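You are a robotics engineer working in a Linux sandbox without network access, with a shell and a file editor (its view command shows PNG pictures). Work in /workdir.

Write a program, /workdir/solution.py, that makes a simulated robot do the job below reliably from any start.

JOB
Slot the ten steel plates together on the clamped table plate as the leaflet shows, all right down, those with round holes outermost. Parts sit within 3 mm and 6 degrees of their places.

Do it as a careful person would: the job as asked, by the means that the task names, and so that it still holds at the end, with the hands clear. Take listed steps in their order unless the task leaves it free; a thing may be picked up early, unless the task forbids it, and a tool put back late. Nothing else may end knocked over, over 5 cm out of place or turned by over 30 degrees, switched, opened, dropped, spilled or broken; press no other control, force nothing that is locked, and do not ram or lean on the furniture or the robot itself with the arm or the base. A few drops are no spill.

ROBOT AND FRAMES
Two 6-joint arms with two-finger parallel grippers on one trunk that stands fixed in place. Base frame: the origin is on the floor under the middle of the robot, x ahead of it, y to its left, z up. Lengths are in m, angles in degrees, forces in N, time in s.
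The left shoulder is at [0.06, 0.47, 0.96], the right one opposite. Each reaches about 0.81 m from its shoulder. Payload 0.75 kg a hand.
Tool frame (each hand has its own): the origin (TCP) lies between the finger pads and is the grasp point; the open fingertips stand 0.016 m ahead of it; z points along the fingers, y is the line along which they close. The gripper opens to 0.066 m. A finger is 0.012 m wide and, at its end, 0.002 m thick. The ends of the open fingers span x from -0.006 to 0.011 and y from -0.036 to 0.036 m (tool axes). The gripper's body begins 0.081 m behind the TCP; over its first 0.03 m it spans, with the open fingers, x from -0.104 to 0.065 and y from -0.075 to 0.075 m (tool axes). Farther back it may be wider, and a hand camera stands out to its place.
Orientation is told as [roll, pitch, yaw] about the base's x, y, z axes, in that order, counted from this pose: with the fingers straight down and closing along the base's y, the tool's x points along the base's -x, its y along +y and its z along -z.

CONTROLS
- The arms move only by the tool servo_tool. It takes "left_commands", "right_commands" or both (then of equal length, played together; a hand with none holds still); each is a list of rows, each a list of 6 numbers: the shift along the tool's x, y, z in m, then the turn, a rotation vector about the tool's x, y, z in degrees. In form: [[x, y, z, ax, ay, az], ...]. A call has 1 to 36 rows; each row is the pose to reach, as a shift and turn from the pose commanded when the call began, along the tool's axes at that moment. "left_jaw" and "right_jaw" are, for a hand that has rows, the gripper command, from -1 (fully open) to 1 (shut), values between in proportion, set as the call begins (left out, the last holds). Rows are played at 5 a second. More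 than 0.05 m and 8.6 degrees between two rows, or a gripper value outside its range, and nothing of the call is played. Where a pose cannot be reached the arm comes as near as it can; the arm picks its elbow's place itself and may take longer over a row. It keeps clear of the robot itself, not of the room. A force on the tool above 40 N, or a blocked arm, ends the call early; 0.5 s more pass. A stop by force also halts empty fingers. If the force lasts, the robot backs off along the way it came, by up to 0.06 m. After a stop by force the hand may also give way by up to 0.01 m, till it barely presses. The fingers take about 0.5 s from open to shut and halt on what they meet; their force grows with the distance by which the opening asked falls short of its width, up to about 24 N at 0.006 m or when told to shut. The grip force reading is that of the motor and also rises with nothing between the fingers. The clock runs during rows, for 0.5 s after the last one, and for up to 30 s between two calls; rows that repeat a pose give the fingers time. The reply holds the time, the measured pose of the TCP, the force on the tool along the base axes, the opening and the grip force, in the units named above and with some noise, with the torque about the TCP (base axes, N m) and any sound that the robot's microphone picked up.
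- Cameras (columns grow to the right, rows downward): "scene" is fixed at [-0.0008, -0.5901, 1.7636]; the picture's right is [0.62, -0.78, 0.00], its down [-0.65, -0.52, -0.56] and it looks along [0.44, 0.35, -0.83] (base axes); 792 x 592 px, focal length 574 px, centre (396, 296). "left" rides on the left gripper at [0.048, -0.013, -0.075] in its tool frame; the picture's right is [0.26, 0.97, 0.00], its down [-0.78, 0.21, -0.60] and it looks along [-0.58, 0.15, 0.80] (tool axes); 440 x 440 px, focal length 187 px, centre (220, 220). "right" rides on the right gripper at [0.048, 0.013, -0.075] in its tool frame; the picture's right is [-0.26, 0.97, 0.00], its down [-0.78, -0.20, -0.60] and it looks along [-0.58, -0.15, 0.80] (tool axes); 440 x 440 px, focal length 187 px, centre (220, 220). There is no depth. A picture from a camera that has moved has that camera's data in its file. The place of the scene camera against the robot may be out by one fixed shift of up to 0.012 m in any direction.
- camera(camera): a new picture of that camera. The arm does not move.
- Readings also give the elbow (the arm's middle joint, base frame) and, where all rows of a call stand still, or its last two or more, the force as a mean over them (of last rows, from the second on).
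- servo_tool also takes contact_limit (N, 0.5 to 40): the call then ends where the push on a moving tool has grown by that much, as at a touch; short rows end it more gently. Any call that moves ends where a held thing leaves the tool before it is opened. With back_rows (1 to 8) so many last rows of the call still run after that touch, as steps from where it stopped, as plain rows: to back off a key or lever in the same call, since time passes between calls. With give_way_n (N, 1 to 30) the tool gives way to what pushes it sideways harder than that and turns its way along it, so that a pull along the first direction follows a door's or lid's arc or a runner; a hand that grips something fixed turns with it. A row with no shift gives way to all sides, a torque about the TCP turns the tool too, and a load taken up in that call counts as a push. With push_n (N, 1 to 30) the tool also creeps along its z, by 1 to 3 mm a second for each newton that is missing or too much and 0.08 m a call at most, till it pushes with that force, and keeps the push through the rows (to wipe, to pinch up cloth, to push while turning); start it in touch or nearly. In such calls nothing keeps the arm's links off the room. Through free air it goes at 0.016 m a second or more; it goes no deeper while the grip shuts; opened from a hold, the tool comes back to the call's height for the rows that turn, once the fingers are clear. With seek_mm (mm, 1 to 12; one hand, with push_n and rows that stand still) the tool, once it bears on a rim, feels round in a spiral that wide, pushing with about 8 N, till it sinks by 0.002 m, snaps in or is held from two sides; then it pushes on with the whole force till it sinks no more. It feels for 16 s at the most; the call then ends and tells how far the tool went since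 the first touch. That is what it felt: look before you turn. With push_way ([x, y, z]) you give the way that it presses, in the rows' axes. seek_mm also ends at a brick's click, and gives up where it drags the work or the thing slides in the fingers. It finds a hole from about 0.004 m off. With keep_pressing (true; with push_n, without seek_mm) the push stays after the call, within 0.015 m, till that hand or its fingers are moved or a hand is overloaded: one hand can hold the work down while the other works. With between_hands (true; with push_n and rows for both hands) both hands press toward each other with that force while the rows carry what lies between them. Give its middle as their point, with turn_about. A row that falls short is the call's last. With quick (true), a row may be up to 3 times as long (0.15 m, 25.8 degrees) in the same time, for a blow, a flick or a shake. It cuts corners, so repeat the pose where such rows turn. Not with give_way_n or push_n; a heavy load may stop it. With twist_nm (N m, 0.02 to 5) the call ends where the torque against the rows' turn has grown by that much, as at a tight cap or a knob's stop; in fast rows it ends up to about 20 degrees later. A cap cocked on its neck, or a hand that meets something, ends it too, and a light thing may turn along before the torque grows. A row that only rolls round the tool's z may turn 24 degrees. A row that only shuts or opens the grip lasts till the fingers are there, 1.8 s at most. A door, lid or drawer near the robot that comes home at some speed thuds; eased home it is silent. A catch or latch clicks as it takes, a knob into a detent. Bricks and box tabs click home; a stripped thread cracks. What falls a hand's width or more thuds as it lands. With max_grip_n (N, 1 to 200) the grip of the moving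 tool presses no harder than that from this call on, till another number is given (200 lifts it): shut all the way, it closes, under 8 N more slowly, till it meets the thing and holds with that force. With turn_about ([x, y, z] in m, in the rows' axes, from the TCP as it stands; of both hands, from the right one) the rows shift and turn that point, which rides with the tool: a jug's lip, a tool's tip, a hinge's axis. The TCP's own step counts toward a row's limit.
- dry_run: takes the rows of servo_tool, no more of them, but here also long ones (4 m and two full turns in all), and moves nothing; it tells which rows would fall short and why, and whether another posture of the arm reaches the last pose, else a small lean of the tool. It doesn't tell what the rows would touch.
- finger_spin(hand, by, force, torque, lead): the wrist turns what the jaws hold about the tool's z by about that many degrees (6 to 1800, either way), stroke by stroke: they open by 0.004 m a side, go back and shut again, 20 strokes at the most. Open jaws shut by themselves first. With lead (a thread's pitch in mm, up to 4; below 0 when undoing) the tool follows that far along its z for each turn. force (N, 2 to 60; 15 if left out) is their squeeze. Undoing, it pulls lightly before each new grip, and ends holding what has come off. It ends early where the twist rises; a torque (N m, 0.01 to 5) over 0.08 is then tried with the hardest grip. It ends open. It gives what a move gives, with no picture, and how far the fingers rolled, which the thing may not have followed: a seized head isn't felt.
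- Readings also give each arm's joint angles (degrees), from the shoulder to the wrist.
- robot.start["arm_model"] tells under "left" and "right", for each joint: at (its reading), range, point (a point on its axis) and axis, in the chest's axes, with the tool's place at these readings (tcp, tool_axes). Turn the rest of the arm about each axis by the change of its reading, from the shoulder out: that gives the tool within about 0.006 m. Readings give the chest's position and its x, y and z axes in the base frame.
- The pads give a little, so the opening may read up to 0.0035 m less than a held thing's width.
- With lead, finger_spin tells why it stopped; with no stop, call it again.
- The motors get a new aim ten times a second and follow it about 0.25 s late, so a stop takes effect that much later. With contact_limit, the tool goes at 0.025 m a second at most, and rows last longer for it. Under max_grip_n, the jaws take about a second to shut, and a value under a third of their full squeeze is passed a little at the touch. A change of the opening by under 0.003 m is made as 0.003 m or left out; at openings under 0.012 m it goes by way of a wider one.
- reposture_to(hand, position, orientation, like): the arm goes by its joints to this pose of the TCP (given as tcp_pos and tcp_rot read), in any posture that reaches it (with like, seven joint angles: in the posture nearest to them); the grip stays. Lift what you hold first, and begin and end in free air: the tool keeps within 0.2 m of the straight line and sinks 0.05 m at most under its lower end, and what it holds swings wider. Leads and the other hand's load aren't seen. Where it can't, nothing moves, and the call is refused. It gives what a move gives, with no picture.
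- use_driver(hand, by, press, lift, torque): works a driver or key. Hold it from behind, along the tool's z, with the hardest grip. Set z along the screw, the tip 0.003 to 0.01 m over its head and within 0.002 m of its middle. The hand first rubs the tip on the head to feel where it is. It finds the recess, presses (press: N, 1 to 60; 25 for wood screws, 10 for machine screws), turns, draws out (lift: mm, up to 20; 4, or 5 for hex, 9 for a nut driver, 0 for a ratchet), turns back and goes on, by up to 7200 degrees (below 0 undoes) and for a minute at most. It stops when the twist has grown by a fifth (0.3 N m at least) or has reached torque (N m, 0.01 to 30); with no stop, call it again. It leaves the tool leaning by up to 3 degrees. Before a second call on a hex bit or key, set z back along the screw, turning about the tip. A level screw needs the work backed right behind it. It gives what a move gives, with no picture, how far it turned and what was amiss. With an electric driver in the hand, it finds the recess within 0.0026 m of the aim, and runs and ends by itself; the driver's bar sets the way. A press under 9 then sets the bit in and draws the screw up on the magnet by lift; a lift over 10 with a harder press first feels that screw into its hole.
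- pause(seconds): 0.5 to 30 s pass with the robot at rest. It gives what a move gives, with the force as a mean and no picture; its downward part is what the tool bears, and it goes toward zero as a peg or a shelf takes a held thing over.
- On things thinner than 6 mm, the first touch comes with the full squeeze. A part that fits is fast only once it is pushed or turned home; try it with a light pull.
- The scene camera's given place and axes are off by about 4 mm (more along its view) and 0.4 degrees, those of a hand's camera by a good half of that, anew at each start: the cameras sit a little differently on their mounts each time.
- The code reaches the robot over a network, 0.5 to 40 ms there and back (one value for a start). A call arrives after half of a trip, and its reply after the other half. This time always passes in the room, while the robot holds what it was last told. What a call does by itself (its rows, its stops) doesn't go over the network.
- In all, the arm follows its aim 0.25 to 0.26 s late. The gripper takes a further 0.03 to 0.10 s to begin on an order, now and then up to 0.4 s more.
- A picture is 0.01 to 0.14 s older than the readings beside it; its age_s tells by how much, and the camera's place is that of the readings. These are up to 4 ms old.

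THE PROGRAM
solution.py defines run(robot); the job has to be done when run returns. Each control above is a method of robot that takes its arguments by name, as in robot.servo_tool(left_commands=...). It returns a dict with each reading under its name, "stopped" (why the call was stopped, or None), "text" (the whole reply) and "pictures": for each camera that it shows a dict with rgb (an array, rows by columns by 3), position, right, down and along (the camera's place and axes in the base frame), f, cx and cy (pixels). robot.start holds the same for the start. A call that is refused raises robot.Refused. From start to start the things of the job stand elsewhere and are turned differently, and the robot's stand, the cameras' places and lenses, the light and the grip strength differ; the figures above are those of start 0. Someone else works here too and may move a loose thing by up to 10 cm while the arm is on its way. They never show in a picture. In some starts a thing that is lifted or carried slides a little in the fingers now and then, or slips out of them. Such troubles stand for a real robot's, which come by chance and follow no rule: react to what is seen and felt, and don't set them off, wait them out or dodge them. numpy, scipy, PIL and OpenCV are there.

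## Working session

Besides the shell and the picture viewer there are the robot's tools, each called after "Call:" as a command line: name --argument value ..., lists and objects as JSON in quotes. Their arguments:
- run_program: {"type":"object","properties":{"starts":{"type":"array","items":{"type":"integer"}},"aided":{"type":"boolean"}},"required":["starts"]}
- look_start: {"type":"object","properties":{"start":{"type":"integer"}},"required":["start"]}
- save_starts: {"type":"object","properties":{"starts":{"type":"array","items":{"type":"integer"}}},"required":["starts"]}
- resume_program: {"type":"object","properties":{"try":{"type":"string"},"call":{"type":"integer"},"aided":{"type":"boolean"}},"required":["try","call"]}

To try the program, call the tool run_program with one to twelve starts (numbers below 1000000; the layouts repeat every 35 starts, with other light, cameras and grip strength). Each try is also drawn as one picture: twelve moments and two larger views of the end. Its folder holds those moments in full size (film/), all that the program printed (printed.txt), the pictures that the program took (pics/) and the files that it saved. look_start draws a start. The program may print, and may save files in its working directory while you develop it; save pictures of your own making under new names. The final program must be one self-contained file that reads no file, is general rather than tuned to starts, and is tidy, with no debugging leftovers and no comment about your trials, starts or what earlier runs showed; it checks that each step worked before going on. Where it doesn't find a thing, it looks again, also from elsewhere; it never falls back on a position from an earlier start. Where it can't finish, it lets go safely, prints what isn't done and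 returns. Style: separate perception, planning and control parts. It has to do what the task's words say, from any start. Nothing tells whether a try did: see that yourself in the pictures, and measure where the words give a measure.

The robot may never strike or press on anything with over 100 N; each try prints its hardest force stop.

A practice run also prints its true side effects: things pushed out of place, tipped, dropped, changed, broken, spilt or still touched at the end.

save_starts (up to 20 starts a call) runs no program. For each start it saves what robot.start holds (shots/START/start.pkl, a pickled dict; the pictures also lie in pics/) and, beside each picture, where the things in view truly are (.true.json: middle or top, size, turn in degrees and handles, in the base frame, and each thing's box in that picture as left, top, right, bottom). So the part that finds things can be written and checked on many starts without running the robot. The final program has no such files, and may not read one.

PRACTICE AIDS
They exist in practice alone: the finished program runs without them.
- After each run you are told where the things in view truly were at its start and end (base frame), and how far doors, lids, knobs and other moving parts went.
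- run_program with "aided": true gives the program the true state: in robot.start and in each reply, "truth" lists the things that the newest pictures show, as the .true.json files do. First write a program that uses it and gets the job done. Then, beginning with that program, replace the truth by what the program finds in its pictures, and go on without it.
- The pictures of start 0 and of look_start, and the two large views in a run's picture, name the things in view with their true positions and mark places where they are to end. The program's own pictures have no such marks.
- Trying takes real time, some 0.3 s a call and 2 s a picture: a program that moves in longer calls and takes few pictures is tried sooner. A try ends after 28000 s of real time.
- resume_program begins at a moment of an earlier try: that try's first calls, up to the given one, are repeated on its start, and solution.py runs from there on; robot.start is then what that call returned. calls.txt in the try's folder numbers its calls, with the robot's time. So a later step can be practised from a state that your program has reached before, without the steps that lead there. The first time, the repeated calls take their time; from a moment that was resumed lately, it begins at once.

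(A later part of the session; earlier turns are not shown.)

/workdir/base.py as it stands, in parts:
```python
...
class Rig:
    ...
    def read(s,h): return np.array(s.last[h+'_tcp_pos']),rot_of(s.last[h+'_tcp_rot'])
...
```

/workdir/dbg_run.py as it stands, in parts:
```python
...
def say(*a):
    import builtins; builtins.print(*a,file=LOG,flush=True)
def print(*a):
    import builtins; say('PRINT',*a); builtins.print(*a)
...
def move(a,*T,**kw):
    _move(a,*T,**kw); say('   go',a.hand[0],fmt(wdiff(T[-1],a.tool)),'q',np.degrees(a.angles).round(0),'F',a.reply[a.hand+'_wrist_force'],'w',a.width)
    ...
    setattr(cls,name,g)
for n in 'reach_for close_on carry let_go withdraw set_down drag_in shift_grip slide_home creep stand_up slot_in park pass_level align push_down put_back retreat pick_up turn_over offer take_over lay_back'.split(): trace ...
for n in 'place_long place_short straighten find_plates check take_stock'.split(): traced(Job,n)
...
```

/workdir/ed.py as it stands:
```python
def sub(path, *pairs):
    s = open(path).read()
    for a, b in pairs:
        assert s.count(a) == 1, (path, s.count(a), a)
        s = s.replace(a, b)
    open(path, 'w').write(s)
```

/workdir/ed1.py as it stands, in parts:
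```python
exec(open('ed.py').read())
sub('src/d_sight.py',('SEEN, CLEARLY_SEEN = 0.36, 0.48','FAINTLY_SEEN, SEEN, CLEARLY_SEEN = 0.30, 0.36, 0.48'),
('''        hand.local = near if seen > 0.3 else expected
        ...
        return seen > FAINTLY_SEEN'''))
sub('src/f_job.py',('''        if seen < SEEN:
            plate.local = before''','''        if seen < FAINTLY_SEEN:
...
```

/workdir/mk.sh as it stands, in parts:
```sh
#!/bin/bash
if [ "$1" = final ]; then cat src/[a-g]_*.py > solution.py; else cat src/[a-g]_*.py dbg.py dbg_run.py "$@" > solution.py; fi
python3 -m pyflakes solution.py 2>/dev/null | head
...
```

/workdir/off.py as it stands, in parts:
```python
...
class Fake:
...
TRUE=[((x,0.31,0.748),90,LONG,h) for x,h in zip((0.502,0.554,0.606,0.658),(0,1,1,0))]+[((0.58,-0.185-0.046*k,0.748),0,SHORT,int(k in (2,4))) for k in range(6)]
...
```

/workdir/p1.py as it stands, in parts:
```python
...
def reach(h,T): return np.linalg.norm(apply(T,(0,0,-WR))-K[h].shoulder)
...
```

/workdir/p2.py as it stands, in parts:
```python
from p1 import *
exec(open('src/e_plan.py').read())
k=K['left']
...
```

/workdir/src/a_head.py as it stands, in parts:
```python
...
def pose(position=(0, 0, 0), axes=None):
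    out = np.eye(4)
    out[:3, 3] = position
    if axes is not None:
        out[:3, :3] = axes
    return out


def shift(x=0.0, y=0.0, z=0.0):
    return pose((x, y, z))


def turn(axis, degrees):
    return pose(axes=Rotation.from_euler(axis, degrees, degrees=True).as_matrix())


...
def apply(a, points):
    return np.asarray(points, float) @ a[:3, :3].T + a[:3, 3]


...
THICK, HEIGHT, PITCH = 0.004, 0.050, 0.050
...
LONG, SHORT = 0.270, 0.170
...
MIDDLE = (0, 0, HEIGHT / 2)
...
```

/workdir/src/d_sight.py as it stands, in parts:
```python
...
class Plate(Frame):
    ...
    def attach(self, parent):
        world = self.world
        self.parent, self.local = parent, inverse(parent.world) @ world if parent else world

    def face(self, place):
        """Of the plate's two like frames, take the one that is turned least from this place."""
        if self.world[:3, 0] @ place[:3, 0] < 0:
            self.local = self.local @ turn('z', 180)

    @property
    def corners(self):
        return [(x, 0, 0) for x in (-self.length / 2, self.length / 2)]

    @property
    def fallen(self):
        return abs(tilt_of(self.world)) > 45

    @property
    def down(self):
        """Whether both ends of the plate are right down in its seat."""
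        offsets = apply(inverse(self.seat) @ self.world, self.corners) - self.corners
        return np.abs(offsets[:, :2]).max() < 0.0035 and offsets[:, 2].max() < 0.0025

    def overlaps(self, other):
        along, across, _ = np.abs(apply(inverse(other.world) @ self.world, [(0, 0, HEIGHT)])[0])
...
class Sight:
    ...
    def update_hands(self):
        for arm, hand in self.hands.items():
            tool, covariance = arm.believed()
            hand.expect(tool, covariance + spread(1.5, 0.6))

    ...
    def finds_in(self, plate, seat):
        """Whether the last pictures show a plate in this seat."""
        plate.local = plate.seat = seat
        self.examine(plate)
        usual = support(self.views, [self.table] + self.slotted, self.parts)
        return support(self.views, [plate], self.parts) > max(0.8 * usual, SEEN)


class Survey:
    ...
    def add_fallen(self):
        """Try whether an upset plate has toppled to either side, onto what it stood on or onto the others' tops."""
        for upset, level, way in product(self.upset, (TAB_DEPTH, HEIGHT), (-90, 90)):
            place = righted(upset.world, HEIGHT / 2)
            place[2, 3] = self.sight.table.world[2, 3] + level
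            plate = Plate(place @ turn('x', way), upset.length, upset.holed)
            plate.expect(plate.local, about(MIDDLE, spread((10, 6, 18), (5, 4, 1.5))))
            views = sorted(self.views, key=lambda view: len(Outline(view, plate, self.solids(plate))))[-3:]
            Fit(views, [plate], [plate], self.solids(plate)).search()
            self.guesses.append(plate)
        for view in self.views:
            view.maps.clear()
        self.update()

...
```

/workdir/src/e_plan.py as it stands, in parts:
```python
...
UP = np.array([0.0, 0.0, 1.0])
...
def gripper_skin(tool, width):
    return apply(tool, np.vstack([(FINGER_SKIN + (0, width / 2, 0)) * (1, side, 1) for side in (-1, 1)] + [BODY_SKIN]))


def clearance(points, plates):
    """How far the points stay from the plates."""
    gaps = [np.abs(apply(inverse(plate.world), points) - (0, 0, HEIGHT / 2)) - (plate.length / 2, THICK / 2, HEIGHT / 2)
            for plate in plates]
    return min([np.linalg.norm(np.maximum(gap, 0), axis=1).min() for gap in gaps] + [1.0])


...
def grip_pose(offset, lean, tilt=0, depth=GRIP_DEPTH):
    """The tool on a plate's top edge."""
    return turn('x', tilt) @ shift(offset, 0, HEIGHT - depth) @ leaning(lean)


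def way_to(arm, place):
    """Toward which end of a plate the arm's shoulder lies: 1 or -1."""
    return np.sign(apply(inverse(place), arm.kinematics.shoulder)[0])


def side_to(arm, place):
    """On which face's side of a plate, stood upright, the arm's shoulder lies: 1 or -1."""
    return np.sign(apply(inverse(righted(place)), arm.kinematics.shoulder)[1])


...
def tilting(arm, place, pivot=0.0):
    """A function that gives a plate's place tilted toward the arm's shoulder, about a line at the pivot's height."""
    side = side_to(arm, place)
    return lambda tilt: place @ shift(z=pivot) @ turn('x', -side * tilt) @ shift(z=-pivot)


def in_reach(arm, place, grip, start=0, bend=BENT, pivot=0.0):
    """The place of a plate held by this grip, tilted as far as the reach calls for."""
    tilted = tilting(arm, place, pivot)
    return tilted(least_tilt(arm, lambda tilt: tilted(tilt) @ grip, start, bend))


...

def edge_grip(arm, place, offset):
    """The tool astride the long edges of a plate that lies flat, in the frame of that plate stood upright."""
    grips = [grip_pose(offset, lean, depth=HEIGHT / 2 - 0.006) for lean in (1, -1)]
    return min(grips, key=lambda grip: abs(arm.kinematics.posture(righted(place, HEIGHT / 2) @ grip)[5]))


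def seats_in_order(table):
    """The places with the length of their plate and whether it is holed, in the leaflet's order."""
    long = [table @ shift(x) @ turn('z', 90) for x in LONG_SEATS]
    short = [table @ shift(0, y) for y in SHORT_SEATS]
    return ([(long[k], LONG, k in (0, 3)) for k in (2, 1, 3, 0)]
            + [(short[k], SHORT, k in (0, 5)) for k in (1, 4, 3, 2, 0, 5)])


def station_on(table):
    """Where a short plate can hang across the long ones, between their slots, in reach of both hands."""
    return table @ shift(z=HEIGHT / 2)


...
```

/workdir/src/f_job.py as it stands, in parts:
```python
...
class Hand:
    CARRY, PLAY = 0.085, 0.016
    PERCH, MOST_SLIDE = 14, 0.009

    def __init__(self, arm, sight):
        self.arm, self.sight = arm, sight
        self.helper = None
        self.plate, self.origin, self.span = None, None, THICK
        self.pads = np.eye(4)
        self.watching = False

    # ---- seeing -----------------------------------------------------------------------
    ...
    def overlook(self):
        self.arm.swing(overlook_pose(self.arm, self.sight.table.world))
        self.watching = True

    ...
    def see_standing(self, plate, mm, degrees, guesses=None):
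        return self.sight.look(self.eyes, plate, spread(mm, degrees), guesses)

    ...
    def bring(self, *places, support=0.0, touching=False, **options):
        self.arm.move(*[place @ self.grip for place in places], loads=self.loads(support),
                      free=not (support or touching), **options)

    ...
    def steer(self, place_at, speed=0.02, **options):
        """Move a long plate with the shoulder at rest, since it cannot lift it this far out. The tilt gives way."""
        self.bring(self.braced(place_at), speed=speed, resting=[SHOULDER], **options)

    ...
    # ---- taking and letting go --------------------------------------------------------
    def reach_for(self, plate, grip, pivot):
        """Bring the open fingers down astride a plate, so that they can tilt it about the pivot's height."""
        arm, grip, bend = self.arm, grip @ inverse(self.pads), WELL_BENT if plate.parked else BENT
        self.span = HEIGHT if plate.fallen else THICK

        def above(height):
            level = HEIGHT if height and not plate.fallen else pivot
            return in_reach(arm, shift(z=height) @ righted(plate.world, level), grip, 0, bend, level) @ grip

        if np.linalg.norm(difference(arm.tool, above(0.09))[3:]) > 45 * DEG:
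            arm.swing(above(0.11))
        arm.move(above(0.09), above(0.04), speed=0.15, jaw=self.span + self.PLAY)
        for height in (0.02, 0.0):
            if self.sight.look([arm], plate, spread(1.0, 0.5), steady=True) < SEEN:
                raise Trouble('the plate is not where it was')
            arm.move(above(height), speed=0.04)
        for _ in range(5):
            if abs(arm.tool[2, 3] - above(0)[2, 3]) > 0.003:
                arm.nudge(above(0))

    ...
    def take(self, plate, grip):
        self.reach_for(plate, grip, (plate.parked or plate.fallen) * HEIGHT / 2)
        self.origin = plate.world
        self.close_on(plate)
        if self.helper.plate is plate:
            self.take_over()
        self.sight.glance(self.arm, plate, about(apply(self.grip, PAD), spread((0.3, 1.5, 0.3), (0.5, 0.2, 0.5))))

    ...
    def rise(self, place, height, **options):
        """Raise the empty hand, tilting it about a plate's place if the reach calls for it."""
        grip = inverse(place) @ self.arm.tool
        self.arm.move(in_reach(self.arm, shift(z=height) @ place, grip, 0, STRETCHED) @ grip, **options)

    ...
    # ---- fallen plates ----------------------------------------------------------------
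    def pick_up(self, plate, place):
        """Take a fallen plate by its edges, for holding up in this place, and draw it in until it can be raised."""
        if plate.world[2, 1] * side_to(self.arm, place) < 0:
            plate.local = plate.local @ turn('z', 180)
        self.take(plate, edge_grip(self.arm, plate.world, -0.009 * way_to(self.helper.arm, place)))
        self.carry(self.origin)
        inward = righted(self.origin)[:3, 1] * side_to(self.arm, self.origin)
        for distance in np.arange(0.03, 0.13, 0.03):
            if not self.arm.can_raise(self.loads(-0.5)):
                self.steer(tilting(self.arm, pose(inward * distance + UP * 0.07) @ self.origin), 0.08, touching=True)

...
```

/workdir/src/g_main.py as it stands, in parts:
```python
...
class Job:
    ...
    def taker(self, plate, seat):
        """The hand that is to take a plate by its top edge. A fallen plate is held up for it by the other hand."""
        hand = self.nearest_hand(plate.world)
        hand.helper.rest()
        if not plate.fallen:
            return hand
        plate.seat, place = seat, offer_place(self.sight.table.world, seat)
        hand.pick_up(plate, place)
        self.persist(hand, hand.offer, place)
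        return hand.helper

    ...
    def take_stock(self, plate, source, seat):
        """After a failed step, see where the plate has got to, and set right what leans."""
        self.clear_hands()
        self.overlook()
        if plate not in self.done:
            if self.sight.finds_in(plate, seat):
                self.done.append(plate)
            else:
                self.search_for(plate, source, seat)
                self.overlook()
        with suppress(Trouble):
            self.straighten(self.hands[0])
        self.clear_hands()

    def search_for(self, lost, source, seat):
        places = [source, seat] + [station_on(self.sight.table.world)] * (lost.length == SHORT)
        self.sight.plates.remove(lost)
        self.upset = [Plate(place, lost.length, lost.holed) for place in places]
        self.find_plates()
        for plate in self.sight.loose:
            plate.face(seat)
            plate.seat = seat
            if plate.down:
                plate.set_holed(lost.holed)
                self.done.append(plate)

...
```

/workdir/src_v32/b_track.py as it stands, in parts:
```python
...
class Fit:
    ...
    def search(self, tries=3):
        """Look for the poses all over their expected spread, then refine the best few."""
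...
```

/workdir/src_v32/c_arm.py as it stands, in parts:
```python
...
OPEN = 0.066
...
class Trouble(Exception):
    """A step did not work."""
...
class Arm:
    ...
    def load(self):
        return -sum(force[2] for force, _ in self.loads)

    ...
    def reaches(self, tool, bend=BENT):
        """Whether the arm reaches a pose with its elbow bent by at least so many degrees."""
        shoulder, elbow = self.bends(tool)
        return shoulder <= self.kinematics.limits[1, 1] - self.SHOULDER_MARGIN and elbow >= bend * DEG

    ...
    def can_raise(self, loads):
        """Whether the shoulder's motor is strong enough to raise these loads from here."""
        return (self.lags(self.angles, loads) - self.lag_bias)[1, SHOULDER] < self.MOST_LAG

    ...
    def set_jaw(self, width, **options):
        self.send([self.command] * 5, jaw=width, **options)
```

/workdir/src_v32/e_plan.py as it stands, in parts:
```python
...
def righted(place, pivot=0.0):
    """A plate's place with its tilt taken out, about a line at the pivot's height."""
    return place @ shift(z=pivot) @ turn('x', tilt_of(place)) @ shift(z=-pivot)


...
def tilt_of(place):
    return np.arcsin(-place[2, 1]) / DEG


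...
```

```bash
cd /workdir; sed -n '/=== plate/,/> set_down/p' runs/033_start49/log.txt | cut -c1-210; tail -1 runs/033_start49/log.txt
```

```text
=== plate [0.6  0.31 0.76] to [0.5  0.01 0.75] call 21
> pick_up c21
> reach_for c21
   go l [-0.3 -0.2  0.7  0.   0.   0.1] q [ 16.  60.  40.  -4.  80. -76.] F [4.1, -0.9, 4.5] w 0.0658
#8 c24  l surprise [ 0.3 -3.7 -0.7  0.9 -0.5  0.6] sup 0.61
      plate moved [ 0.  -0.4  0.6  0.1 -0.3 -0.1] sup [0.7] off [307.9 -97.6   8.8  89.9  -0.2   0.2] tabs [[-91.6, 10.6], [-91.6, 11.0]] ERR [-0.4 -0.1  0.8] yaw -0.0 tilt 89.9/90
   go l [-1.4  0.5 -1.4  0.2  0.4  0.2] q [ 16.  62.  41.  -3.  79. -78.] F [-5.6, 2.0, 2.8] w 0.0658
#9 c26  l surprise [-0.1 -0.1  0.1  0.1  0.   0.1] sup 0.60
      plate moved [ 0.2 -0.3  0.1  0.  -0.1 -0.1] sup [0.7] off [308.1 -97.7   8.5  90.   -0.2   0. ] tabs [[-91.7, 10.3], [-91.8, 10.6]] ERR [-0.3  0.1  0.5] yaw -0.1 tilt 90.0/90
   go l [-1.4 -0.4 -1.3  0.1  0.3 -0.2] q [ 16.  63.  41.  -3.  76. -79.] F [-6.7, 1.4, 2.4] w 0.0658
> close_on c27
#10 c29 GLANCE [ 0.3 -0.3 -0.8  0.1  0.1 -0.1] sup 0.68
> carry c29
   go l [-2.   0.9 -5.3  0.1  0.2 -0.3] q [ 16.  63.  37.  -2.  83. -79.] F [0.9, 0.7, -8.7] w 0.0496
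   go l [-1.   1.3 -3.4  0.  -0.1 -0. ] q [ 15.  62.  31.  -2.  90. -79.] F [-2.0, 1.6, -8.8] w 0.0496
   go l [ 0.7 -0.6  3.7 -0.1 -0.2  0.2] q [ 16.  62.  29.  -3.  90. -79.] F [0.9, -0.2, -6.1] w 0.0496
   go l [-1.8  0.7 -5.7  0.2  0.5 -0.1] q [ 16.  62.  31.  -3.  89. -79.] F [-14.1, 3.6, -6.6] w 0.0496
   go l [-0.5  0.7 -2.8  0.3  0.1 -0.2] q [ 16.  62.  32.  -1.  96. -79.] F [10.3, -2.9, -4.1] w 0.0496
   go l [-0.   0.6 -0.   0.2  0.1  0.2] q [ 16.  62.  33.   1. 103. -78.] F [8.3, -2.5, -3.0] w 0.0496
> offer c35
#11 c36 GLANCE [-0.   0.2 -0.3 -0.   0.   0.1] sup 0.75
> turn_over c36
   go l [-0.   0.9 -1.3  0.3  0.2  0.1] q [ 29.  41.  43.   5. 115. -64.] F [0.0, 0.6, -9.0] w 0.0496
   go l [ 1.1  0.4  0.6  0.3 -0.   0.2] q [  61.   44.   75. -107.   64.   31.] F [-5.8, 11.6, -1.7] w 0.0496
   go l [ 0.1  0.8  3.  -0.2 -0.4  0.2] q [  61.   52.   75. -110.   66.   39.] F [-3.9, 8.4, 0.2] w 0.0496
#12 c42  r surprise [-1.5  2.5  3.1  1.1 -0.1 -0.3] sup 0.60
      plate moved [ 3.1 -7.4  0.1  0.3  2.5 -1.2] sup [0.64] off [  3.8 -12.7 143.2  -0.1   2.7  -1. ] tabs [[-9.8, 139.6], [-11.6, 134.9]] ERR [-0.3 -0.2  0.2] yaw -0.0 tilt 2.7/3
   go l [ 0.1  0.5  0.3  0.  -0.2  0.2] q [  63.   53.   74. -109.   68.   36.] F [-4.7, 11.8, 0.8] w 0.0496
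#13 c44  r surprise [ 0.5  0.9  0.1  0.1 -0.2 -0. ] sup 0.61
      plate moved [-0.3 -0.3 -0.6  0.3  0.1 -0.2] sup [0.73] off [  0.3  -5.6 139.8   0.1   0.1  -0.1] tabs [[-3.5, 133.8], [-3.6, 133.7]] ERR [-0.4 -0.7 -0.2] yaw -0.1 tilt 0.1/0
   go l [ 0.6  0.4 -0.1  0.   0.1 -0.1] q [  63.   53.   74. -109.   68.   36.] F [-1.3, 4.6, -0.7] w 0.0496
#14 c46  r surprise [ 0.2  0.4 -0.  -0.1  0.  -0. ] sup 0.61
      plate moved [-0.  -0.1 -0.1  0.   0.   0. ] sup [0.73] off [  0.4  -5.6 139.8   0.1   0.   -0.1] tabs [[-3.6, 133.8], [-3.7, 133.7]] ERR [-0.3 -0.6 -0.2] yaw -0.1 tilt 0.1/0
> reach_for c47
   go r [ 0.7  0.5  0.5  0.  -0.5  0. ] q [ 37.  48.  36.  25.  76. 124.] F [-3.3, -1.6, 1.8] w 0.0204
#15 c50  r surprise [-0.2  0.1 -2.3 -0.5  1.1 -1.4] sup 0.59
      plate moved [ 0.5 -0.3  0.3 -0.1 -0.1  0.2] sup [0.51] off [  0.8  -6.  140.1  -0.1  -0.1   0.2] tabs [[-4.1, 134.0], [-3.8, 134.1]] ERR [-0.  -0.2  0.1] yaw 0.2 tilt 0.1/0
   go r [-0.3 -0.9 -0.6 -0.   0.2 -0.1] q [ 36.  49.  37.  28.  76. 121.] F [-4.0, -2.5, 0.7] w 0.0204
#16 c52  r surprise [ 0.1  0.5 -1.1 -0.2  0.1  0. ] sup 0.60
      plate moved [ 0.1 -0.2 -0.1 -0.   0.  -0. ] sup [0.51] off [  1.   -6.2 140.   -0.1  -0.1   0.1] tabs [[-4.3, 134.0], [-4.1, 134.1]] ERR [ 0.2 -0.   0. ] yaw 0.1 tilt 0.1/0
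   go r [-0.6 -0.7 -2.1 -0.3  0.1  0.1] q [ 36.  50.  40.  28.  74. 120.] F [-3.5, -1.4, 1.3] w 0.0204
> close_on c53
> take_over c54
   go r [ 0.   0.3  1.6  0.1 -0.2  0.3] q [ 36.  50.  40.  29.  73. 120.] F [-4.1, -2.2, -1.5] w 0.0038
   go l [-0.8 -1.9  1.1 -0.2 -0.5  0.1] q [  63.   53.   73. -109.   69.   36.] F [1.0, -2.8, 0.4] w 0.0656
   go l [ 0.4 -0.8 -1.5 -0.   0.2  0.1] q [  70.   49.   81. -105.   75.   38.] F [5.3, -11.6, -5.1] w 0.0656
#17 c59 GLANCE [-0.1  1.4  0.  -0.2 -0.   0.2] sup 0.60
> carry c59
   go r [ 1.7 -0.2  0.2  0.1 -0.2 -0.2] q [ 36.  52.  47.  30.  65. 115.] F [2.2, 1.4, 0.3] w 0.0038
   go r [ 0.9  0.7  1.6  0.2  0.1 -0.2] q [ 36.  52.  47.  30.  65. 115.] F [4.7, 2.6, -1.3] w 0.0038
   go r [ 1.9  1.1  1.4  0.1 -0.2 -0.2] q [ 39.  41.  69.  27.  43. 109.] F [13.7, 9.8, -0.9] w 0.0038
#18 c65  r surprise [-0.9  1.7  1.3  0.4 -0.1  0.6] sup 0.61 l surprise [ 0.6  2.  -0.4 -0.8  0.9 -0.2] sup 0.67
      plate moved [-0.3  1.3 -0.7 -0.3 -0.2  0.1] sup [0.56 0.69] off [  2.8  -1.1  87.3 -14.3  -0.7   0.3] tabs [[-1.0, 80.4], [-0.3, 81.5]] ERR [-0.3 -0.4 -0.4] yaw -0.6 tilt 14.3/14
> set_down c65
real time 366
```

View /workdir/runs/033_start49/film.png

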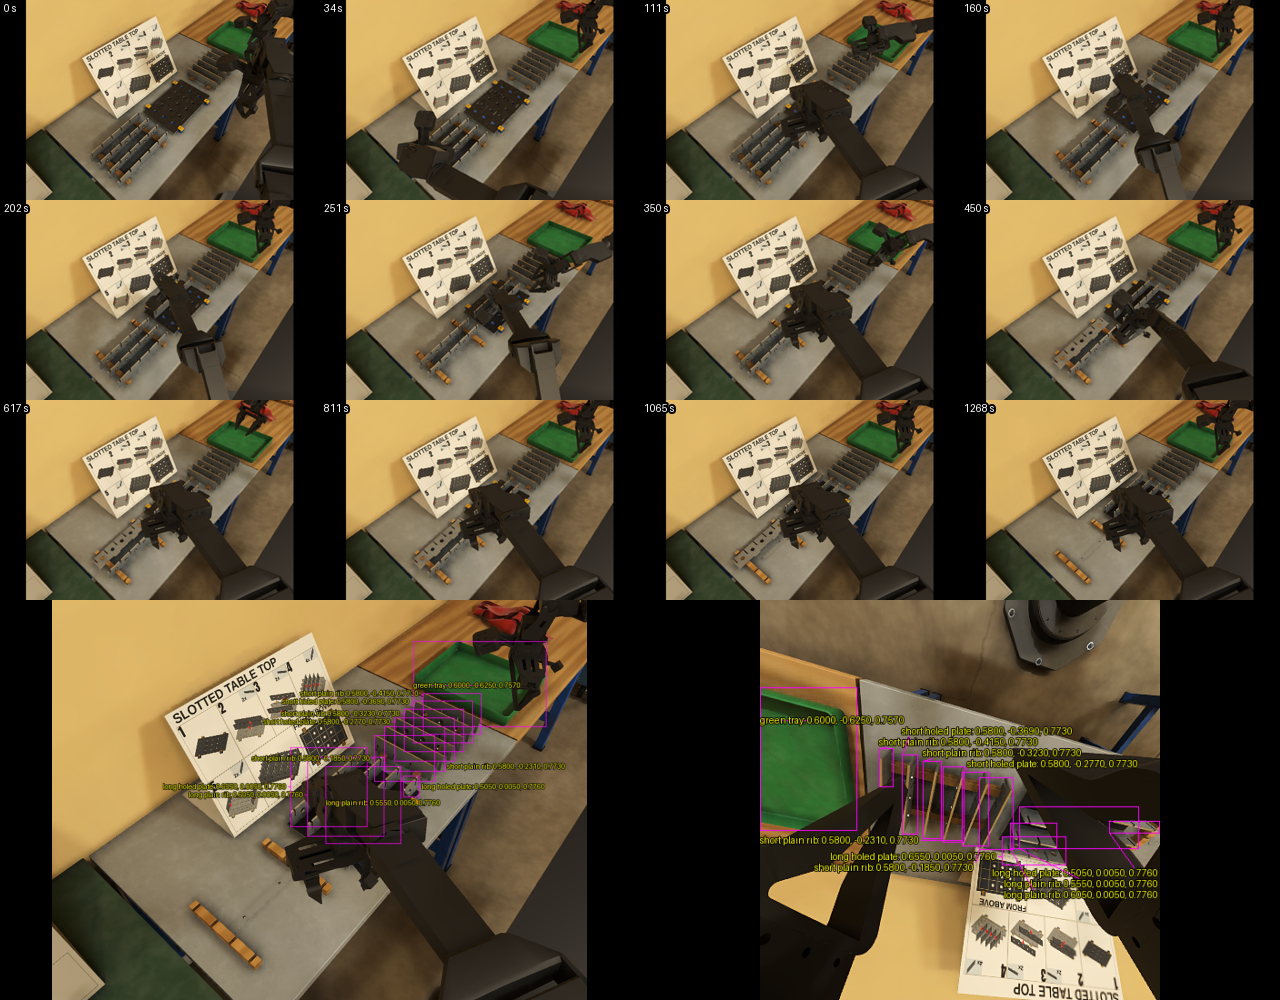

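```bash
cd /workdir; cp -r src src_v33; python3 - <<'E'
import glob,re,collections
takes=collections.Counter(); 
for f in sorted(glob.glob('runs/0[123]*_start*/log.txt')):
    L=open(f).read().split('\n'); src=None
    for i,l in enumerate(L):
        if l.startswith('=== plate'):
            v=[float(x) for x in re.findall(r'-?\d+\.\d*',l)]; src=v[:2]
            key=('L%.2f'%min((0.502,0.554,0.606,0.658),key=lambda x:abs(x-src[0]))) if src[1]>0.2 else 'S'
            takes[key]+=1
        if l.startswith('PRINT') and 'left the tool' in l:
            step=[x for x in L[:i] if x.startswith('>')][-1]
            gos=0
            for x in L[:i][::-1]:
                if x.startswith('>'): break
                gos+=x.startswith('   go')
            nxt=next((x[:14] for x in L[i:] if x.startswith('SURVEY')),'')
            print(f.split('/')[1],key,src,step,gos,re.search(r'row \d+',l)[0],nxt)
print(takes)
E
```

```text
022_start25 L0.61 [0.61, 0.32] > carry c121 0 row 7 SURVEY True ta
022_start25 S [0.58, -0.41] > carry c266 0 row 7 SURVEY True ta
024_start13 S [0.57, -0.32] > carry c258 0 row 7 SURVEY True ta
024_start19 S [0.58, -0.38] > carry c460 0 row 7 SURVEY True ta
025_start17 S [0.59, -0.37] > carry c478 2 row 9 SURVEY False t
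025_start17 S [0.59, -0.28] > carry c555 0 row 4 SURVEY False t
025_start20 S [0.58, -0.19] > carry c593 0 row 6 SURVEY True ta
025_start20 S [0.58, -0.28] > carry c731 0 row 8 SURVEY False t
028_start15 L0.55 [0.54, 0.31] > carry c170 0 row 8 SURVEY True ta
028_start20 L0.55 [0.55, 0.31] > carry c187 0 row 7 SURVEY True ta
028_start23 L0.55 [0.56, 0.32] > stand_up c252 1 row 6 SURVEY True ta
028_start25 S [0.58, -0.32] > carry c329 0 row 8 SURVEY False t
028_start25 S [0.58, -0.22] > carry c444 0 row 7 SURVEY True ta
031_start24 L0.61 [0.61, 0.3] > carry c126 1 row 5 SURVEY True ta
031_start24 S [0.58, -0.24] > carry c472 0 row 6 SURVEY True ta
031_start27 S [0.57, -0.32] > carry c286 0 row 7 SURVEY True ta
031_start33 L0.66 [0.65, 0.3] > carry c31 0 row 7 SURVEY True ta
031_start42 S [0.59, -0.42] > carry c209 1 row 6 SURVEY True ta
032_start29 L0.50 [0.5, 0.31] > carry c73 0 row 7 SURVEY True ta
032_start29 L0.55 [0.55, 0.31] > carry c286 1 row 5 SURVEY True ta
032_start33 L0.66 [0.65, 0.3] > carry c31 3 row 6 SURVEY False t
032_start33 L0.50 [0.49, 0.3] > carry c111 0 row 8 SURVEY True ta
032_start43 L0.55 [0.56, 0.31] > carry c187 0 row 6 SURVEY True ta
032_start43 S [0.58, -0.28] > carry c565 0 row 5 SURVEY True ta
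032_start44 L0.61 [0.6, 0.3] > carry c112 1 row 4 SURVEY False t
032_start46 L0.50 [0.51, 0.31] > carry c111 0 row 6 SURVEY False t
032_start49 L0.61 [0.6, 0.31] > carry c109 0 row 6 SURVEY True ta
032_start49 L0.61 [0.6, 0.31] > carry c154 0 row 8 SURVEY False t
Counter({'S': 265, 'L0.66': 79, 'L0.61': 74, 'L0.50': 66, 'L0.55': 54})
```

```bash
cd /workdir; cat runs/025_start17/printed.txt | cut -c1-150; grep -A7 "^SURVEY" runs/025_start17/log.txt | grep -v '^#' | sed -n 10,22p | cut -c1-110; echo; grep -A5 "^SURVEY" runs/032_start33/log.txt | grep  '0.27 [TF]\|SURVEY' | sed -n 5,16p | cut -c1-110
```

```text
Once more, since the right arm does not reach that far
Once more, since the right arm does not reach that far
Looking again, since the right arm was stopped: stopped in row 9 (right hand): the held thing left the tool; the commanded pose is now the measured on
Looking again, since the right arm was stopped: stopped in row 4 (right hand): the held thing left the tool; the commanded pose is now the measured on
Giving up, since a place is out of the right arm's reach
Not done: 2 plates are not slotted in, and 0 are not right down.
SURVEY False table [10.4 -3.1 -7.8  0.   0.  -0.5]
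    0.17 True [ 579.5 -273.   745.1] yaw -0.1 holes 0.33 [0.   0.   0.   0.   0.38 0.31 0.37 0.39]
    0.17 True [815.2 -25.9 749.1] yaw 6.1 holes 0.29 [0.   0.07 0.34 0.   0.53 0.   0.27 0.  ]
--
SURVEY False table [10.4 -3.1 -7.8  0.   0.  -0.5]
    0.17 True [ 579.8 -275.5  745.2] yaw 0.1 holes 0.33 [0.   0.   0.   0.   0.38 0.25 0.4  0.39 0.   0.51 0.2
    0.17 False [ 329.5 -624.6  750.8] yaw 172.9 holes 0.03 [0.   0.   0.   0.   0.   0.   0.   0.37 0.   0.   
--
SURVEY False table [10.4 -3.1 -7.8  0.   0.  -0.5]
    0.17 True [ 579.9 -276.4  746.8] yaw 0.3 holes 0.38 [0.   0.   0.   0.   0.34 0.29 0.41 0.39 0.   0.49 0.3
    0.17 False [ 332.2 -630.8  752. ] yaw 174.4 holes 0.01 [0.   0.   0.   0.   0.   0.   0.   0.36 0.   0.   
=== plate [ 0.59 -0.28  0.74] to [ 0.59 -0.12  0.75] call 543
> reach_for c543

    0.27 False  [657.8 310.3 747.9] yaw 90.1 holes 0.05 [0.4  0.35 0.39 0.48 0.35 0.   0.   0.  ]
SURVEY False table [-7.4 -5.9 -7.9  0.   0.   0.1]
    0.27 True  [553.4 310.  748.4] yaw 89.9 holes 0.48 [0.63 0.56 0.54 0.   0.   0.   0.  ]
    0.27 True  [605.7 310.1 748. ] yaw 90.0 holes 0.53 [0.57 0.57 0.58 0.44 0.   0.   0.  ]
    0.27 False  [502.  309.9 747.6] yaw 90.0 holes 0.04 [0.45 0.52 0.38 0.   0.   0.   0.  ]
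    0.27 False STRAY [629.2 108.5 759.3] yaw 89.6 holes 0.06 [0.42 0.31 0.56 0.57 0.5  0.   0.  ]
SURVEY False table [-7.4 -5.9 -7.9  0.   0.   0.1]
    0.27 True  [553.4 309.9 747.5] yaw 90.0 holes 0.52 [0.62 0.57 0.56 0.   0.   0.   0.   0.63 0.52 0.57 0.  
    0.27 True  [605.6 310.  747.7] yaw 90.0 holes 0.56 [0.56 0.57 0.57 0.47 0.   0.   0.   0.61 0.51 0.55 0.  
    0.27 False  [501.7 309.8 747.5] yaw 90.0 holes 0.04 [0.44 0.51 0.38 0.   0.   0.   0.   0.52 0.51 0.39 0. 
    0.27 False STRAY [629.  108.6 759.4] yaw 89.6 holes 0.09 [0.43 0.28 0.56 0.57 0.48 0.   0.   0.42 0.27 0.5
SURVEY False table [-7.4 -5.9 -7.9  0.   0.   0.1]
```

```bash
cd /workdir; python3 - <<'E'
exec(open('ed.py').read())
sub('src/e_plan.py',
('''def seats_in_order(''','''def way_out(arm, plate, others):
    """The least slide across after which the open fingers reach a fallen plate and have room on both its sides."""
    upright = righted(plate.world, HEIGHT / 2)
    grip = edge_grip(arm, plate.world, 0)
    for distance in sorted(np.arange(-24, 25) * 0.005, key=abs):
        tools = [tilting(arm, upright @ shift(0, distance), HEIGHT / 2)(tilt) @ grip for tilt in range(0, 17, 2)]
        gap = next((clearance(gripper_skin(tool, OPEN), others) for tool in tools if arm.reaches(tool)), 0)
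        track = apply(upright, [(0, across, HEIGHT / 2 + 0.01) for across in np.linspace(0, distance)])
        if gap > (0.005 if distance else 0.001) and clearance(track, others) > 0.005:
            return distance
    raise Trouble('a fallen plate is hemmed in or out of reach')


def seats_in_order('''))
sub('src/f_job.py',
('''    def pick_up(self, plate, place):
''','''    def slide_clear(self, plate):
        """Slide a fallen plate to where it can be taken, with the fingertips pressed on its face."""
        arm, way = self.arm, way_to(self.arm, plate.world)
        above, on = (grip_pose(way * 0.007, way * 30, depth=HEIGHT / 2 - 0.019 - gap) for gap in (0.008, 0))
        for _ in range(4):
            distance = way_out(arm, plate, [other for other in self.sight.plates if other is not plate])
            if not distance:
                return
            self.reach_for(plate, above, HEIGHT / 2, -0.026)
            upright = righted(plate.world, HEIGHT / 2)
            for across in (0, distance):
                force = self.PRESS * (UP - 0.6 * np.sign(across) * upright[:3, 1])
                arm.move(in_reach(arm, upright @ shift(0, across), on, pivot=HEIGHT / 2) @ on, speed=0.025,
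                         loads=[(force, (0, 0, 0.016))], free=False)
            self.rise(upright, 0.06, speed=0.04, loads=[], free=False)
            guesses = [pose(upright[:3, 1] * distance * share) @ plate.world for share in (1, 0.5, 0)]
            self.see_standing(plate, (5, 2, 10), (2, 5, 1), guesses)
        raise Trouble('a fallen plate does not slide clear')

    def pick_up(self, plate, place):
'''),
('''    PERCH, MOST_SLIDE = 14, 0.009
''','''    PERCH, MOST_SLIDE, PRESS = 14, 0.009, 7
'''),
('def reach_for(self, plate, grip, pivot):','def reach_for(self, plate, grip, pivot, play=PLAY):'),
('speed=0.15, jaw=self.span + self.PLAY)','speed=0.15, jaw=self.span + play)'))
sub('src/g_main.py',
('''        hand.pick_up(plate, place)
''','''        hand.slide_clear(plate)
        hand.pick_up(plate, place)
'''),
('''        self.overlook()
        if plate not in self.done:
            if self.sight.finds_in(plate, seat):
                self.done.append(plate)
            else:
                self.search_for(plate, source, seat)
''','''        self.overlook()
        places = [source, seat, plate.world] + [station_on(self.sight.table.world)] * (plate.length == SHORT)
        if plate not in self.done:
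            if self.sight.finds_in(plate, seat):
                self.done.append(plate)
            else:
                self.search_for(plate, places, seat)
'''),
('''    def search_for(self, lost, source, seat):
        places = [source, seat] + [station_on(self.sight.table.world)] * (lost.length == SHORT)
''','''    def search_for(self, lost, places, seat):
'''))
sub('dbg_run.py',("pick_up turn_over","slide_clear pick_up turn_over"))
E
awk 'length>120{print FILENAME": "FNR}' src/*.py; ./mk.sh
cat > t28.py <<'E'
exec(open('off.py').read())
job=Job(Fake(0)); L,R=[h.arm for h in job.hands]
table=pose((0.58,0.005,0.754))
P=[Plate(pose(p)@turn('z',y),l,bool(h)) for p,y,l,h in TRUE]
grid=[Plate(s,l,h) for s,l,h in seats_in_order(table)]
def flat(c,yaw,l): return Plate(pose(c)@turn('z',yaw)@turn('x',90)@shift(z=-HEIGHT/2),l)
for arm,p,o in ((L,flat((0.636,0.31,0.762),90,LONG),P[:3]),(L,flat((0.68,0.31,0.762),90,LONG),P[:3]),(L,flat((0.524,0.31,0.762),90,LONG),P[1:3]),(L,flat((0.48,0.31,0.762),90,LONG),P[1:3]),
  (R,flat((0.58,0,0.806),0,SHORT),grid[:4]),(R,flat((0.58,-0.05,0.806),0,SHORT),grid[:6]),(R,flat((0.58,-0.398,0.762),0,SHORT),P[4:9]),(L,flat((0.6,0.05,0.756),90,LONG),[])):
    try: print(apply(p.world,MIDDLE),way_out(arm,p,o))
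    except Trouble as e: print(apply(p.world,MIDDLE),e)
E
python3 t28.py
```

```text
imports
[0.64 0.31 0.76] 0.005
[0.68 0.31 0.76] -0.005
[0.52 0.31 0.76] 0.0
[0.48 0.31 0.76] 0.0
[0.58 0.   0.81] a fallen plate is hemmed in or out of reach
[ 0.58 -0.05  0.81] -0.08
[ 0.58 -0.4   0.76] 0.0
[0.6  0.05 0.76] 0.065
```

```bash
cd /workdir; python3 - <<'E'
exec(open('ed.py').read())
s=open('src/e_plan.py').read()
a=s.index('def edge_grip'); b=s.index('def seats_in_order')
s=s[:a]+'''def edge_grip(arm, upright, offset):
    """A grip astride a fallen plate's long edges, in the frame of that plate stood upright, if one is in reach."""
    grips = [grip_pose(offset, way_to(arm, upright) * lean, depth=HEIGHT / 2 - 0.006) for lean in (-1, 12)]
    return next((grip for grip in grips if arm.reaches(tilting(arm, upright, HEIGHT / 2)(12) @ grip)), None)


def way_out(arm, upright, offset, others):
    """The least slide across after which the fingers reach a fallen plate and have room on both its sides."""
    for distance in sorted(np.arange(-24, 25) * 0.005, key=abs):
        place = upright @ shift(0, distance)
        grip = edge_grip(arm, place, offset)
        track = apply(upright, [(0, across, HEIGHT / 2 + 0.01) for across in np.linspace(0, distance)])
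        if grip is not None and clearance(track, others) > 0.005:
            tool = in_reach(arm, place, grip, pivot=HEIGHT / 2) @ grip
            if all(clearance(gripper_skin(tool, width), others) > 0.001 for width in (HEIGHT, OPEN)):
                return distance + 0.003 * np.sign(distance)
    raise Trouble('a fallen plate is hemmed in or out of reach')


'''+s[b:]
open('src/e_plan.py','w').write(s)
sub('src/f_job.py',
('def slide_clear(self, plate):','def slide_clear(self, plate, offset):'),
('''            distance = way_out(arm, plate, [other for other in self.sight.plates if other is not plate])
''','''            others = [other for other in self.sight.plates if other is not plate]
            distance = way_out(arm, plate.upright, offset, others)
'''),
('''            upright = righted(plate.world, HEIGHT / 2)
''','''            upright = plate.upright
'''),
('''        self.take(plate, edge_grip(self.arm, plate.world, -0.009 * way_to(self.helper.arm, place)))
''','''        offset = -0.009 * way_to(self.helper.arm, place) if plate.length == LONG else 0
        self.slide_clear(plate, offset)
        self.take(plate, edge_grip(self.arm, plate.upright, offset))
'''))
sub('src/g_main.py',('''        hand.slide_clear(plate)
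''',''))
sub('src/d_sight.py',
('''    @property
    def down(self):
''','''    @property
    def upright(self):
        """The plate's place, were it stood up about its middle."""
        return righted(self.world, HEIGHT / 2)

    @property
    def down(self):
'''),
('place = righted(upset.world, HEIGHT / 2)','place = upset.upright'))
sub('t28.py',('way_out(arm,p,o)','way_out(arm,p.upright,0,o)'))
E
awk 'length>120{print FILENAME": "FNR}' src/*.py; ./mk.sh; python3 t28.py
cat > inj4.py <<'E'
# injected topples; the case is chosen by the start's left tcp (see PLAN)
ONCE={}
def case(h):
    k=tuple(np.round(h.sight.robot.start['left_tcp_pos'],2)); return min(PLAN.items(),key=lambda e:np.linalg.norm(np.array(e[0])-np.r_[h.sight.robot.start['left_tcp_pos'],h.sight.robot.start['right_tcp_pos']]))[1]
_cl=Hand.check_lift
def cl(h,start):
    _cl(h,start); n=len(h.sight.slotted); c=case(h)
    if n in c and n not in ONCE and not h.plate.parked:
        ONCE[n]=1; w=c[n]*side_to(h.arm,start); say('INJECT topple',n,c[n]); plate=h.plate
        base=shift(z=0.030)@h.origin@shift(y=w*0.007)
        if plate.length==LONG and not h.arm.can_raise(h.loads()): h.steer(tilting(h.arm,base@shift(y=w*0.001,z=0.004)),touching=True)
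        else: h.bring(in_reach(h.arm,base@turn('x',-w*7),h.grip),speed=0.03,touching=True)
        say('   tilt',tilt_of(h.place))
        h.sight.update_hands(); plate.attach(None); h.plate=None; h.arm.set_jaw(OPEN); h.arm.loads=[]
        h.rise(plate.world,0.05,speed=0.08)
        raise Trouble('injected drop')
Hand.check_lift=cl
_fill=Job.fill
def fill(j,*a):
    if len(j.done)<case(j.hands[0])['stop']: _fill(j,*a)
Job.fill=fill
E
cat > plan.py <<'E'
import pickle,sys
P=eval(sys.argv[1]); out={}
for n,c in P.items():
    s=pickle.load(open('shots/%d/start.pkl'%n,'rb')); out[tuple(s['left_tcp_pos'])+tuple(s['right_tcp_pos'])]=c
open('inj_plan.py','w').write('PLAN=%r\n'%out); print(out)
E
python3 plan.py "{1:{0:1,'stop':2},2:{1:-1,'stop':2},3:{1:1,'stop':2},4:{0:-1,'stop':2}}"; ./mk.sh inj_plan.py inj4.py
```

```text
imports
[0.64 0.31 0.76] 0.013000000000000001
[0.68 0.31 0.76] 0.0
[0.52 0.31 0.76] -0.013000000000000001
[0.48 0.31 0.76] 0.0
[0.58 0.   0.81] -0.08800000000000001
[ 0.58 -0.05  0.81] -0.038000000000000006
[ 0.58 -0.4   0.76] 0.013000000000000001
[0.6  0.05 0.76] 0.048
{(0.3367, 0.1087, 1.0272, 0.3051, -0.7384, 1.0082): {0: 1, 'stop': 2}, (0.325, 0.1419, 1.0483, 0.4081, -0.2367, 1.0284): {1: -1, 'stop': 2}, (0.3458, 0.6944, 1.0085, 0.3623, -0.209, 0.9837): {1: 1, 'stop': 2}, (0.3323, 0.1236, 1.0526, 0.3721, -0.1912, 1.0167): {0: -1, 'stop': 2}}
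imports
```

Call:
run_program --starts '[1,2,3,4]' --aided true

```text
start 1: the program ran to its end; ended at 373 s after 156 calls; force stops 0; side effects: none; picture: runs/034_start1/film.png
truly, at the start (base frame, m): long holed plate middle [0.606, 0.31, 0.77], turned -90.0 degrees; long plain rib middle [0.502, 0.31, 0.77], turned -90.0 degrees; long plain rib middle [0.658, 0.31, 0.77], turned -90.0 degrees; long holed plate middle [0.554, 0.31, 0.77], turned -90.0 degrees; short holed plate middle [0.58, -0.277, 0.773], turned 0.0 degrees; short plain rib middle [0.58, -0.185, 0.773], turned 0.0 degrees; short plain rib middle [0.58, -0.231, 0.773], turned 0.0 degrees; short plain rib middle [0.58, -0.323, 0.773], turned 0.0 degrees; short plain rib middle [0.58, -0.415, 0.773], turned 0.0 degrees; short holed plate middle [0.58, -0.369, 0.773], turned 0.0 degrees; green tray middle [0.6, -0.625, 0.757], turned -90.0 degrees
truly, at the end (base frame, m): long holed plate middle [0.606, 0.31, 0.77], turned -90.0 degrees; long plain rib middle [0.555, 0.005, 0.776], turned -90.0 degrees; long plain rib middle [0.605, 0.005, 0.776], turned -90.0 degrees; long holed plate middle [0.554, 0.31, 0.77], turned -90.0 degrees; short holed plate middle [0.58, -0.277, 0.773], turned 0.0 degrees; short plain rib middle [0.58, -0.185, 0.773], turned 0.0 degrees; short plain rib middle [0.58, -0.231, 0.773], turned 0.0 degrees; short plain rib middle [0.58, -0.323, 0.773], turned 0.0 degrees; short plain rib middle [0.58, -0.415, 0.773], turned 0.0 degrees; short holed plate middle [0.58, -0.369, 0.773], turned 0.0 degrees
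Looking again, since injected drop
Not done: 8 plates are not slotted in, and 0 are not right down.

start 2: the program ran to its end; ended at 565 s after 209 calls; force stops 3, the hardest at 42 N; side effects: none; picture: runs/034_start2/film.png
truly, at the start (base frame, m): long holed plate middle [0.606, 0.31, 0.77], turned -90.0 degrees; long plain rib middle [0.502, 0.31, 0.77], turned -90.0 degrees; long plain rib middle [0.658, 0.31, 0.77], turned -90.0 degrees; long holed plate middle [0.554, 0.31, 0.77], turned -90.0 degrees; short holed plate middle [0.58, -0.277, 0.773], turned 0.0 degrees; short plain rib middle [0.58, -0.185, 0.773], turned 0.0 degrees; short plain rib middle [0.58, -0.231, 0.773], turned 0.0 degrees; short plain rib middle [0.58, -0.323, 0.773], turned 0.0 degrees; short plain rib middle [0.58, -0.415, 0.773], turned 0.0 degrees; short holed plate middle [0.58, -0.369, 0.773], turned 0.0 degrees
truly, at the end (base frame, m): long holed plate middle [0.606, 0.31, 0.77], turned -90.0 degrees; long plain rib middle [0.523, 0.311, 0.762], turned -90.0 degrees; long plain rib middle [0.605, 0.005, 0.776], turned -90.0 degrees; long holed plate middle [0.556, 0.31, 0.77], turned -90.0 degrees; short holed plate middle [0.58, -0.277, 0.773], turned 0.0 degrees; short plain rib middle [0.58, -0.185, 0.773], turned 0.0 degrees; short plain rib middle [0.58, -0.231, 0.773], turned 0.0 degrees; short plain rib middle [0.58, -0.323, 0.773], turned 0.0 degrees; short plain rib middle [0.58, -0.415, 0.773], turned 0.0 degrees; short holed plate middle [0.58, -0.369, 0.773], turned 0.0 degrees
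Looking again, since injected drop
Looking again, since the left arm was stopped: stopped in row 6 (left hand): the force on the tool passed its limit at 40 N (the readings are from after the stop); the commanded pose is now the measured one
Looking again, since the left arm was stopped: stopped in row 6 (left hand): the force on the tool passed its limit at 40 N (the readings are from after the stop); the commanded pose is now the measured one
Giving up, since the left arm was stopped: stopped in row 6 (left hand): the force on the tool passed its limit at 42 N (the readings are from after the stop); the commanded pose is now the measured one
Not done: 9 plates are not slotted in, and 0 are not right down.

start 3: the program ran to its end; ended at 642 s after 230 calls; force stops 2, the hardest at 55 N; side effects: none; picture: runs/034_start3/film.png
truly, at the start (base frame, m): long holed plate middle [0.606, 0.31, 0.77], turned -90.0 degrees; long plain rib middle [0.502, 0.31, 0.77], turned -90.0 degrees; long plain rib middle [0.658, 0.31, 0.77], turned -90.0 degrees; long holed plate middle [0.554, 0.31, 0.77], turned -90.0 degrees; short holed plate middle [0.58, -0.277, 0.773], turned 0.0 degrees; short plain rib middle [0.58, -0.185, 0.773], turned 0.0 degrees; short plain rib middle [0.58, -0.231, 0.773], turned 0.0 degrees; short plain rib middle [0.58, -0.323, 0.773], turned 0.0 degrees; short plain rib middle [0.58, -0.415, 0.773], turned 0.0 degrees; short holed plate middle [0.58, -0.369, 0.773], turned 0.0 degrees; red tray middle [0.48, 0.67, 0.752], turned -90.0 degrees; burnt insulator middle [0.43, 0.93, 0.746], turned -90.0 degrees
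truly, at the end (base frame, m): long holed plate middle [0.606, 0.31, 0.77], turned -90.0 degrees; long plain rib middle [0.448, 0.335, 0.742], turned -93.0 degrees; long plain rib middle [0.605, 0.005, 0.776], turned -90.0 degrees; long holed plate middle [0.554, 0.31, 0.77], turned -90.0 degrees; short holed plate middle [0.58, -0.277, 0.773], turned 0.0 degrees; short plain rib middle [0.58, -0.185, 0.773], turned 0.0 degrees; short plain rib middle [0.58, -0.231, 0.773], turned 0.0 degrees; short plain rib middle [0.58, -0.323, 0.773], turned 0.0 degrees; short plain rib middle [0.58, -0.415, 0.773], turned 0.0 degrees; short holed plate middle [0.58, -0.369, 0.773], turned 0.0 degrees
Looking again, since injected drop
Looking again, since the plate is not where it was
Looking again, since the left arm was stopped: stopped in row 1 (left hand): the force on the tool passed its limit at 53 N (the readings are from after the stop); the commanded pose is now the measured one
Giving up, since the left arm was stopped: stopped in row 1 (left hand): the force on the tool passed its limit at 55 N (the readings are from after the stop); the commanded pose is now the measured one
Not done: 9 plates are not slotted in, and 0 are not right down.

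start 4: the program ran to its end; ended at 554 s after 193 calls; force stops 0; side effects: none; picture: runs/034_start4/film.png
truly, at the start (base frame, m): long holed plate middle [0.606, 0.31, 0.77], turned -90.0 degrees; long plain rib middle [0.502, 0.31, 0.77], turned -90.0 degrees; long plain rib middle [0.658, 0.31, 0.77], turned -90.0 degrees; long holed plate middle [0.554, 0.31, 0.77], turned -90.0 degrees; short holed plate middle [0.58, -0.277, 0.773], turned 0.0 degrees; short plain rib middle [0.58, -0.185, 0.773], turned 0.0 degrees; short plain rib middle [0.58, -0.231, 0.773], turned 0.0 degrees; short plain rib middle [0.58, -0.323, 0.773], turned 0.0 degrees; short plain rib middle [0.58, -0.415, 0.773], turned 0.0 degrees; short holed plate middle [0.58, -0.369, 0.773], turned 0.0 degrees
truly, at the end (base frame, m): long holed plate middle [0.606, 0.31, 0.77], turned -90.0 degrees; long plain rib middle [0.555, 0.005, 0.776], turned -90.0 degrees; long plain rib middle [0.605, 0.006, 0.776], turned -90.0 degrees; long holed plate middle [0.554, 0.31, 0.77], turned -90.0 degrees; short holed plate middle [0.58, -0.277, 0.773], turned 0.0 degrees; short plain rib middle [0.58, -0.185, 0.773], turned 0.0 degrees; short plain rib middle [0.58, -0.231, 0.773], turned 0.0 degrees; short plain rib middle [0.58, -0.323, 0.773], turned 0.0 degrees; short plain rib middle [0.58, -0.415, 0.773], turned 0.0 degrees; short holed plate middle [0.58, -0.369, 0.773], turned 0.0 degrees
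Looking again, since injected drop
Not done: 8 plates are not slotted in, and 0 are not right down.
```

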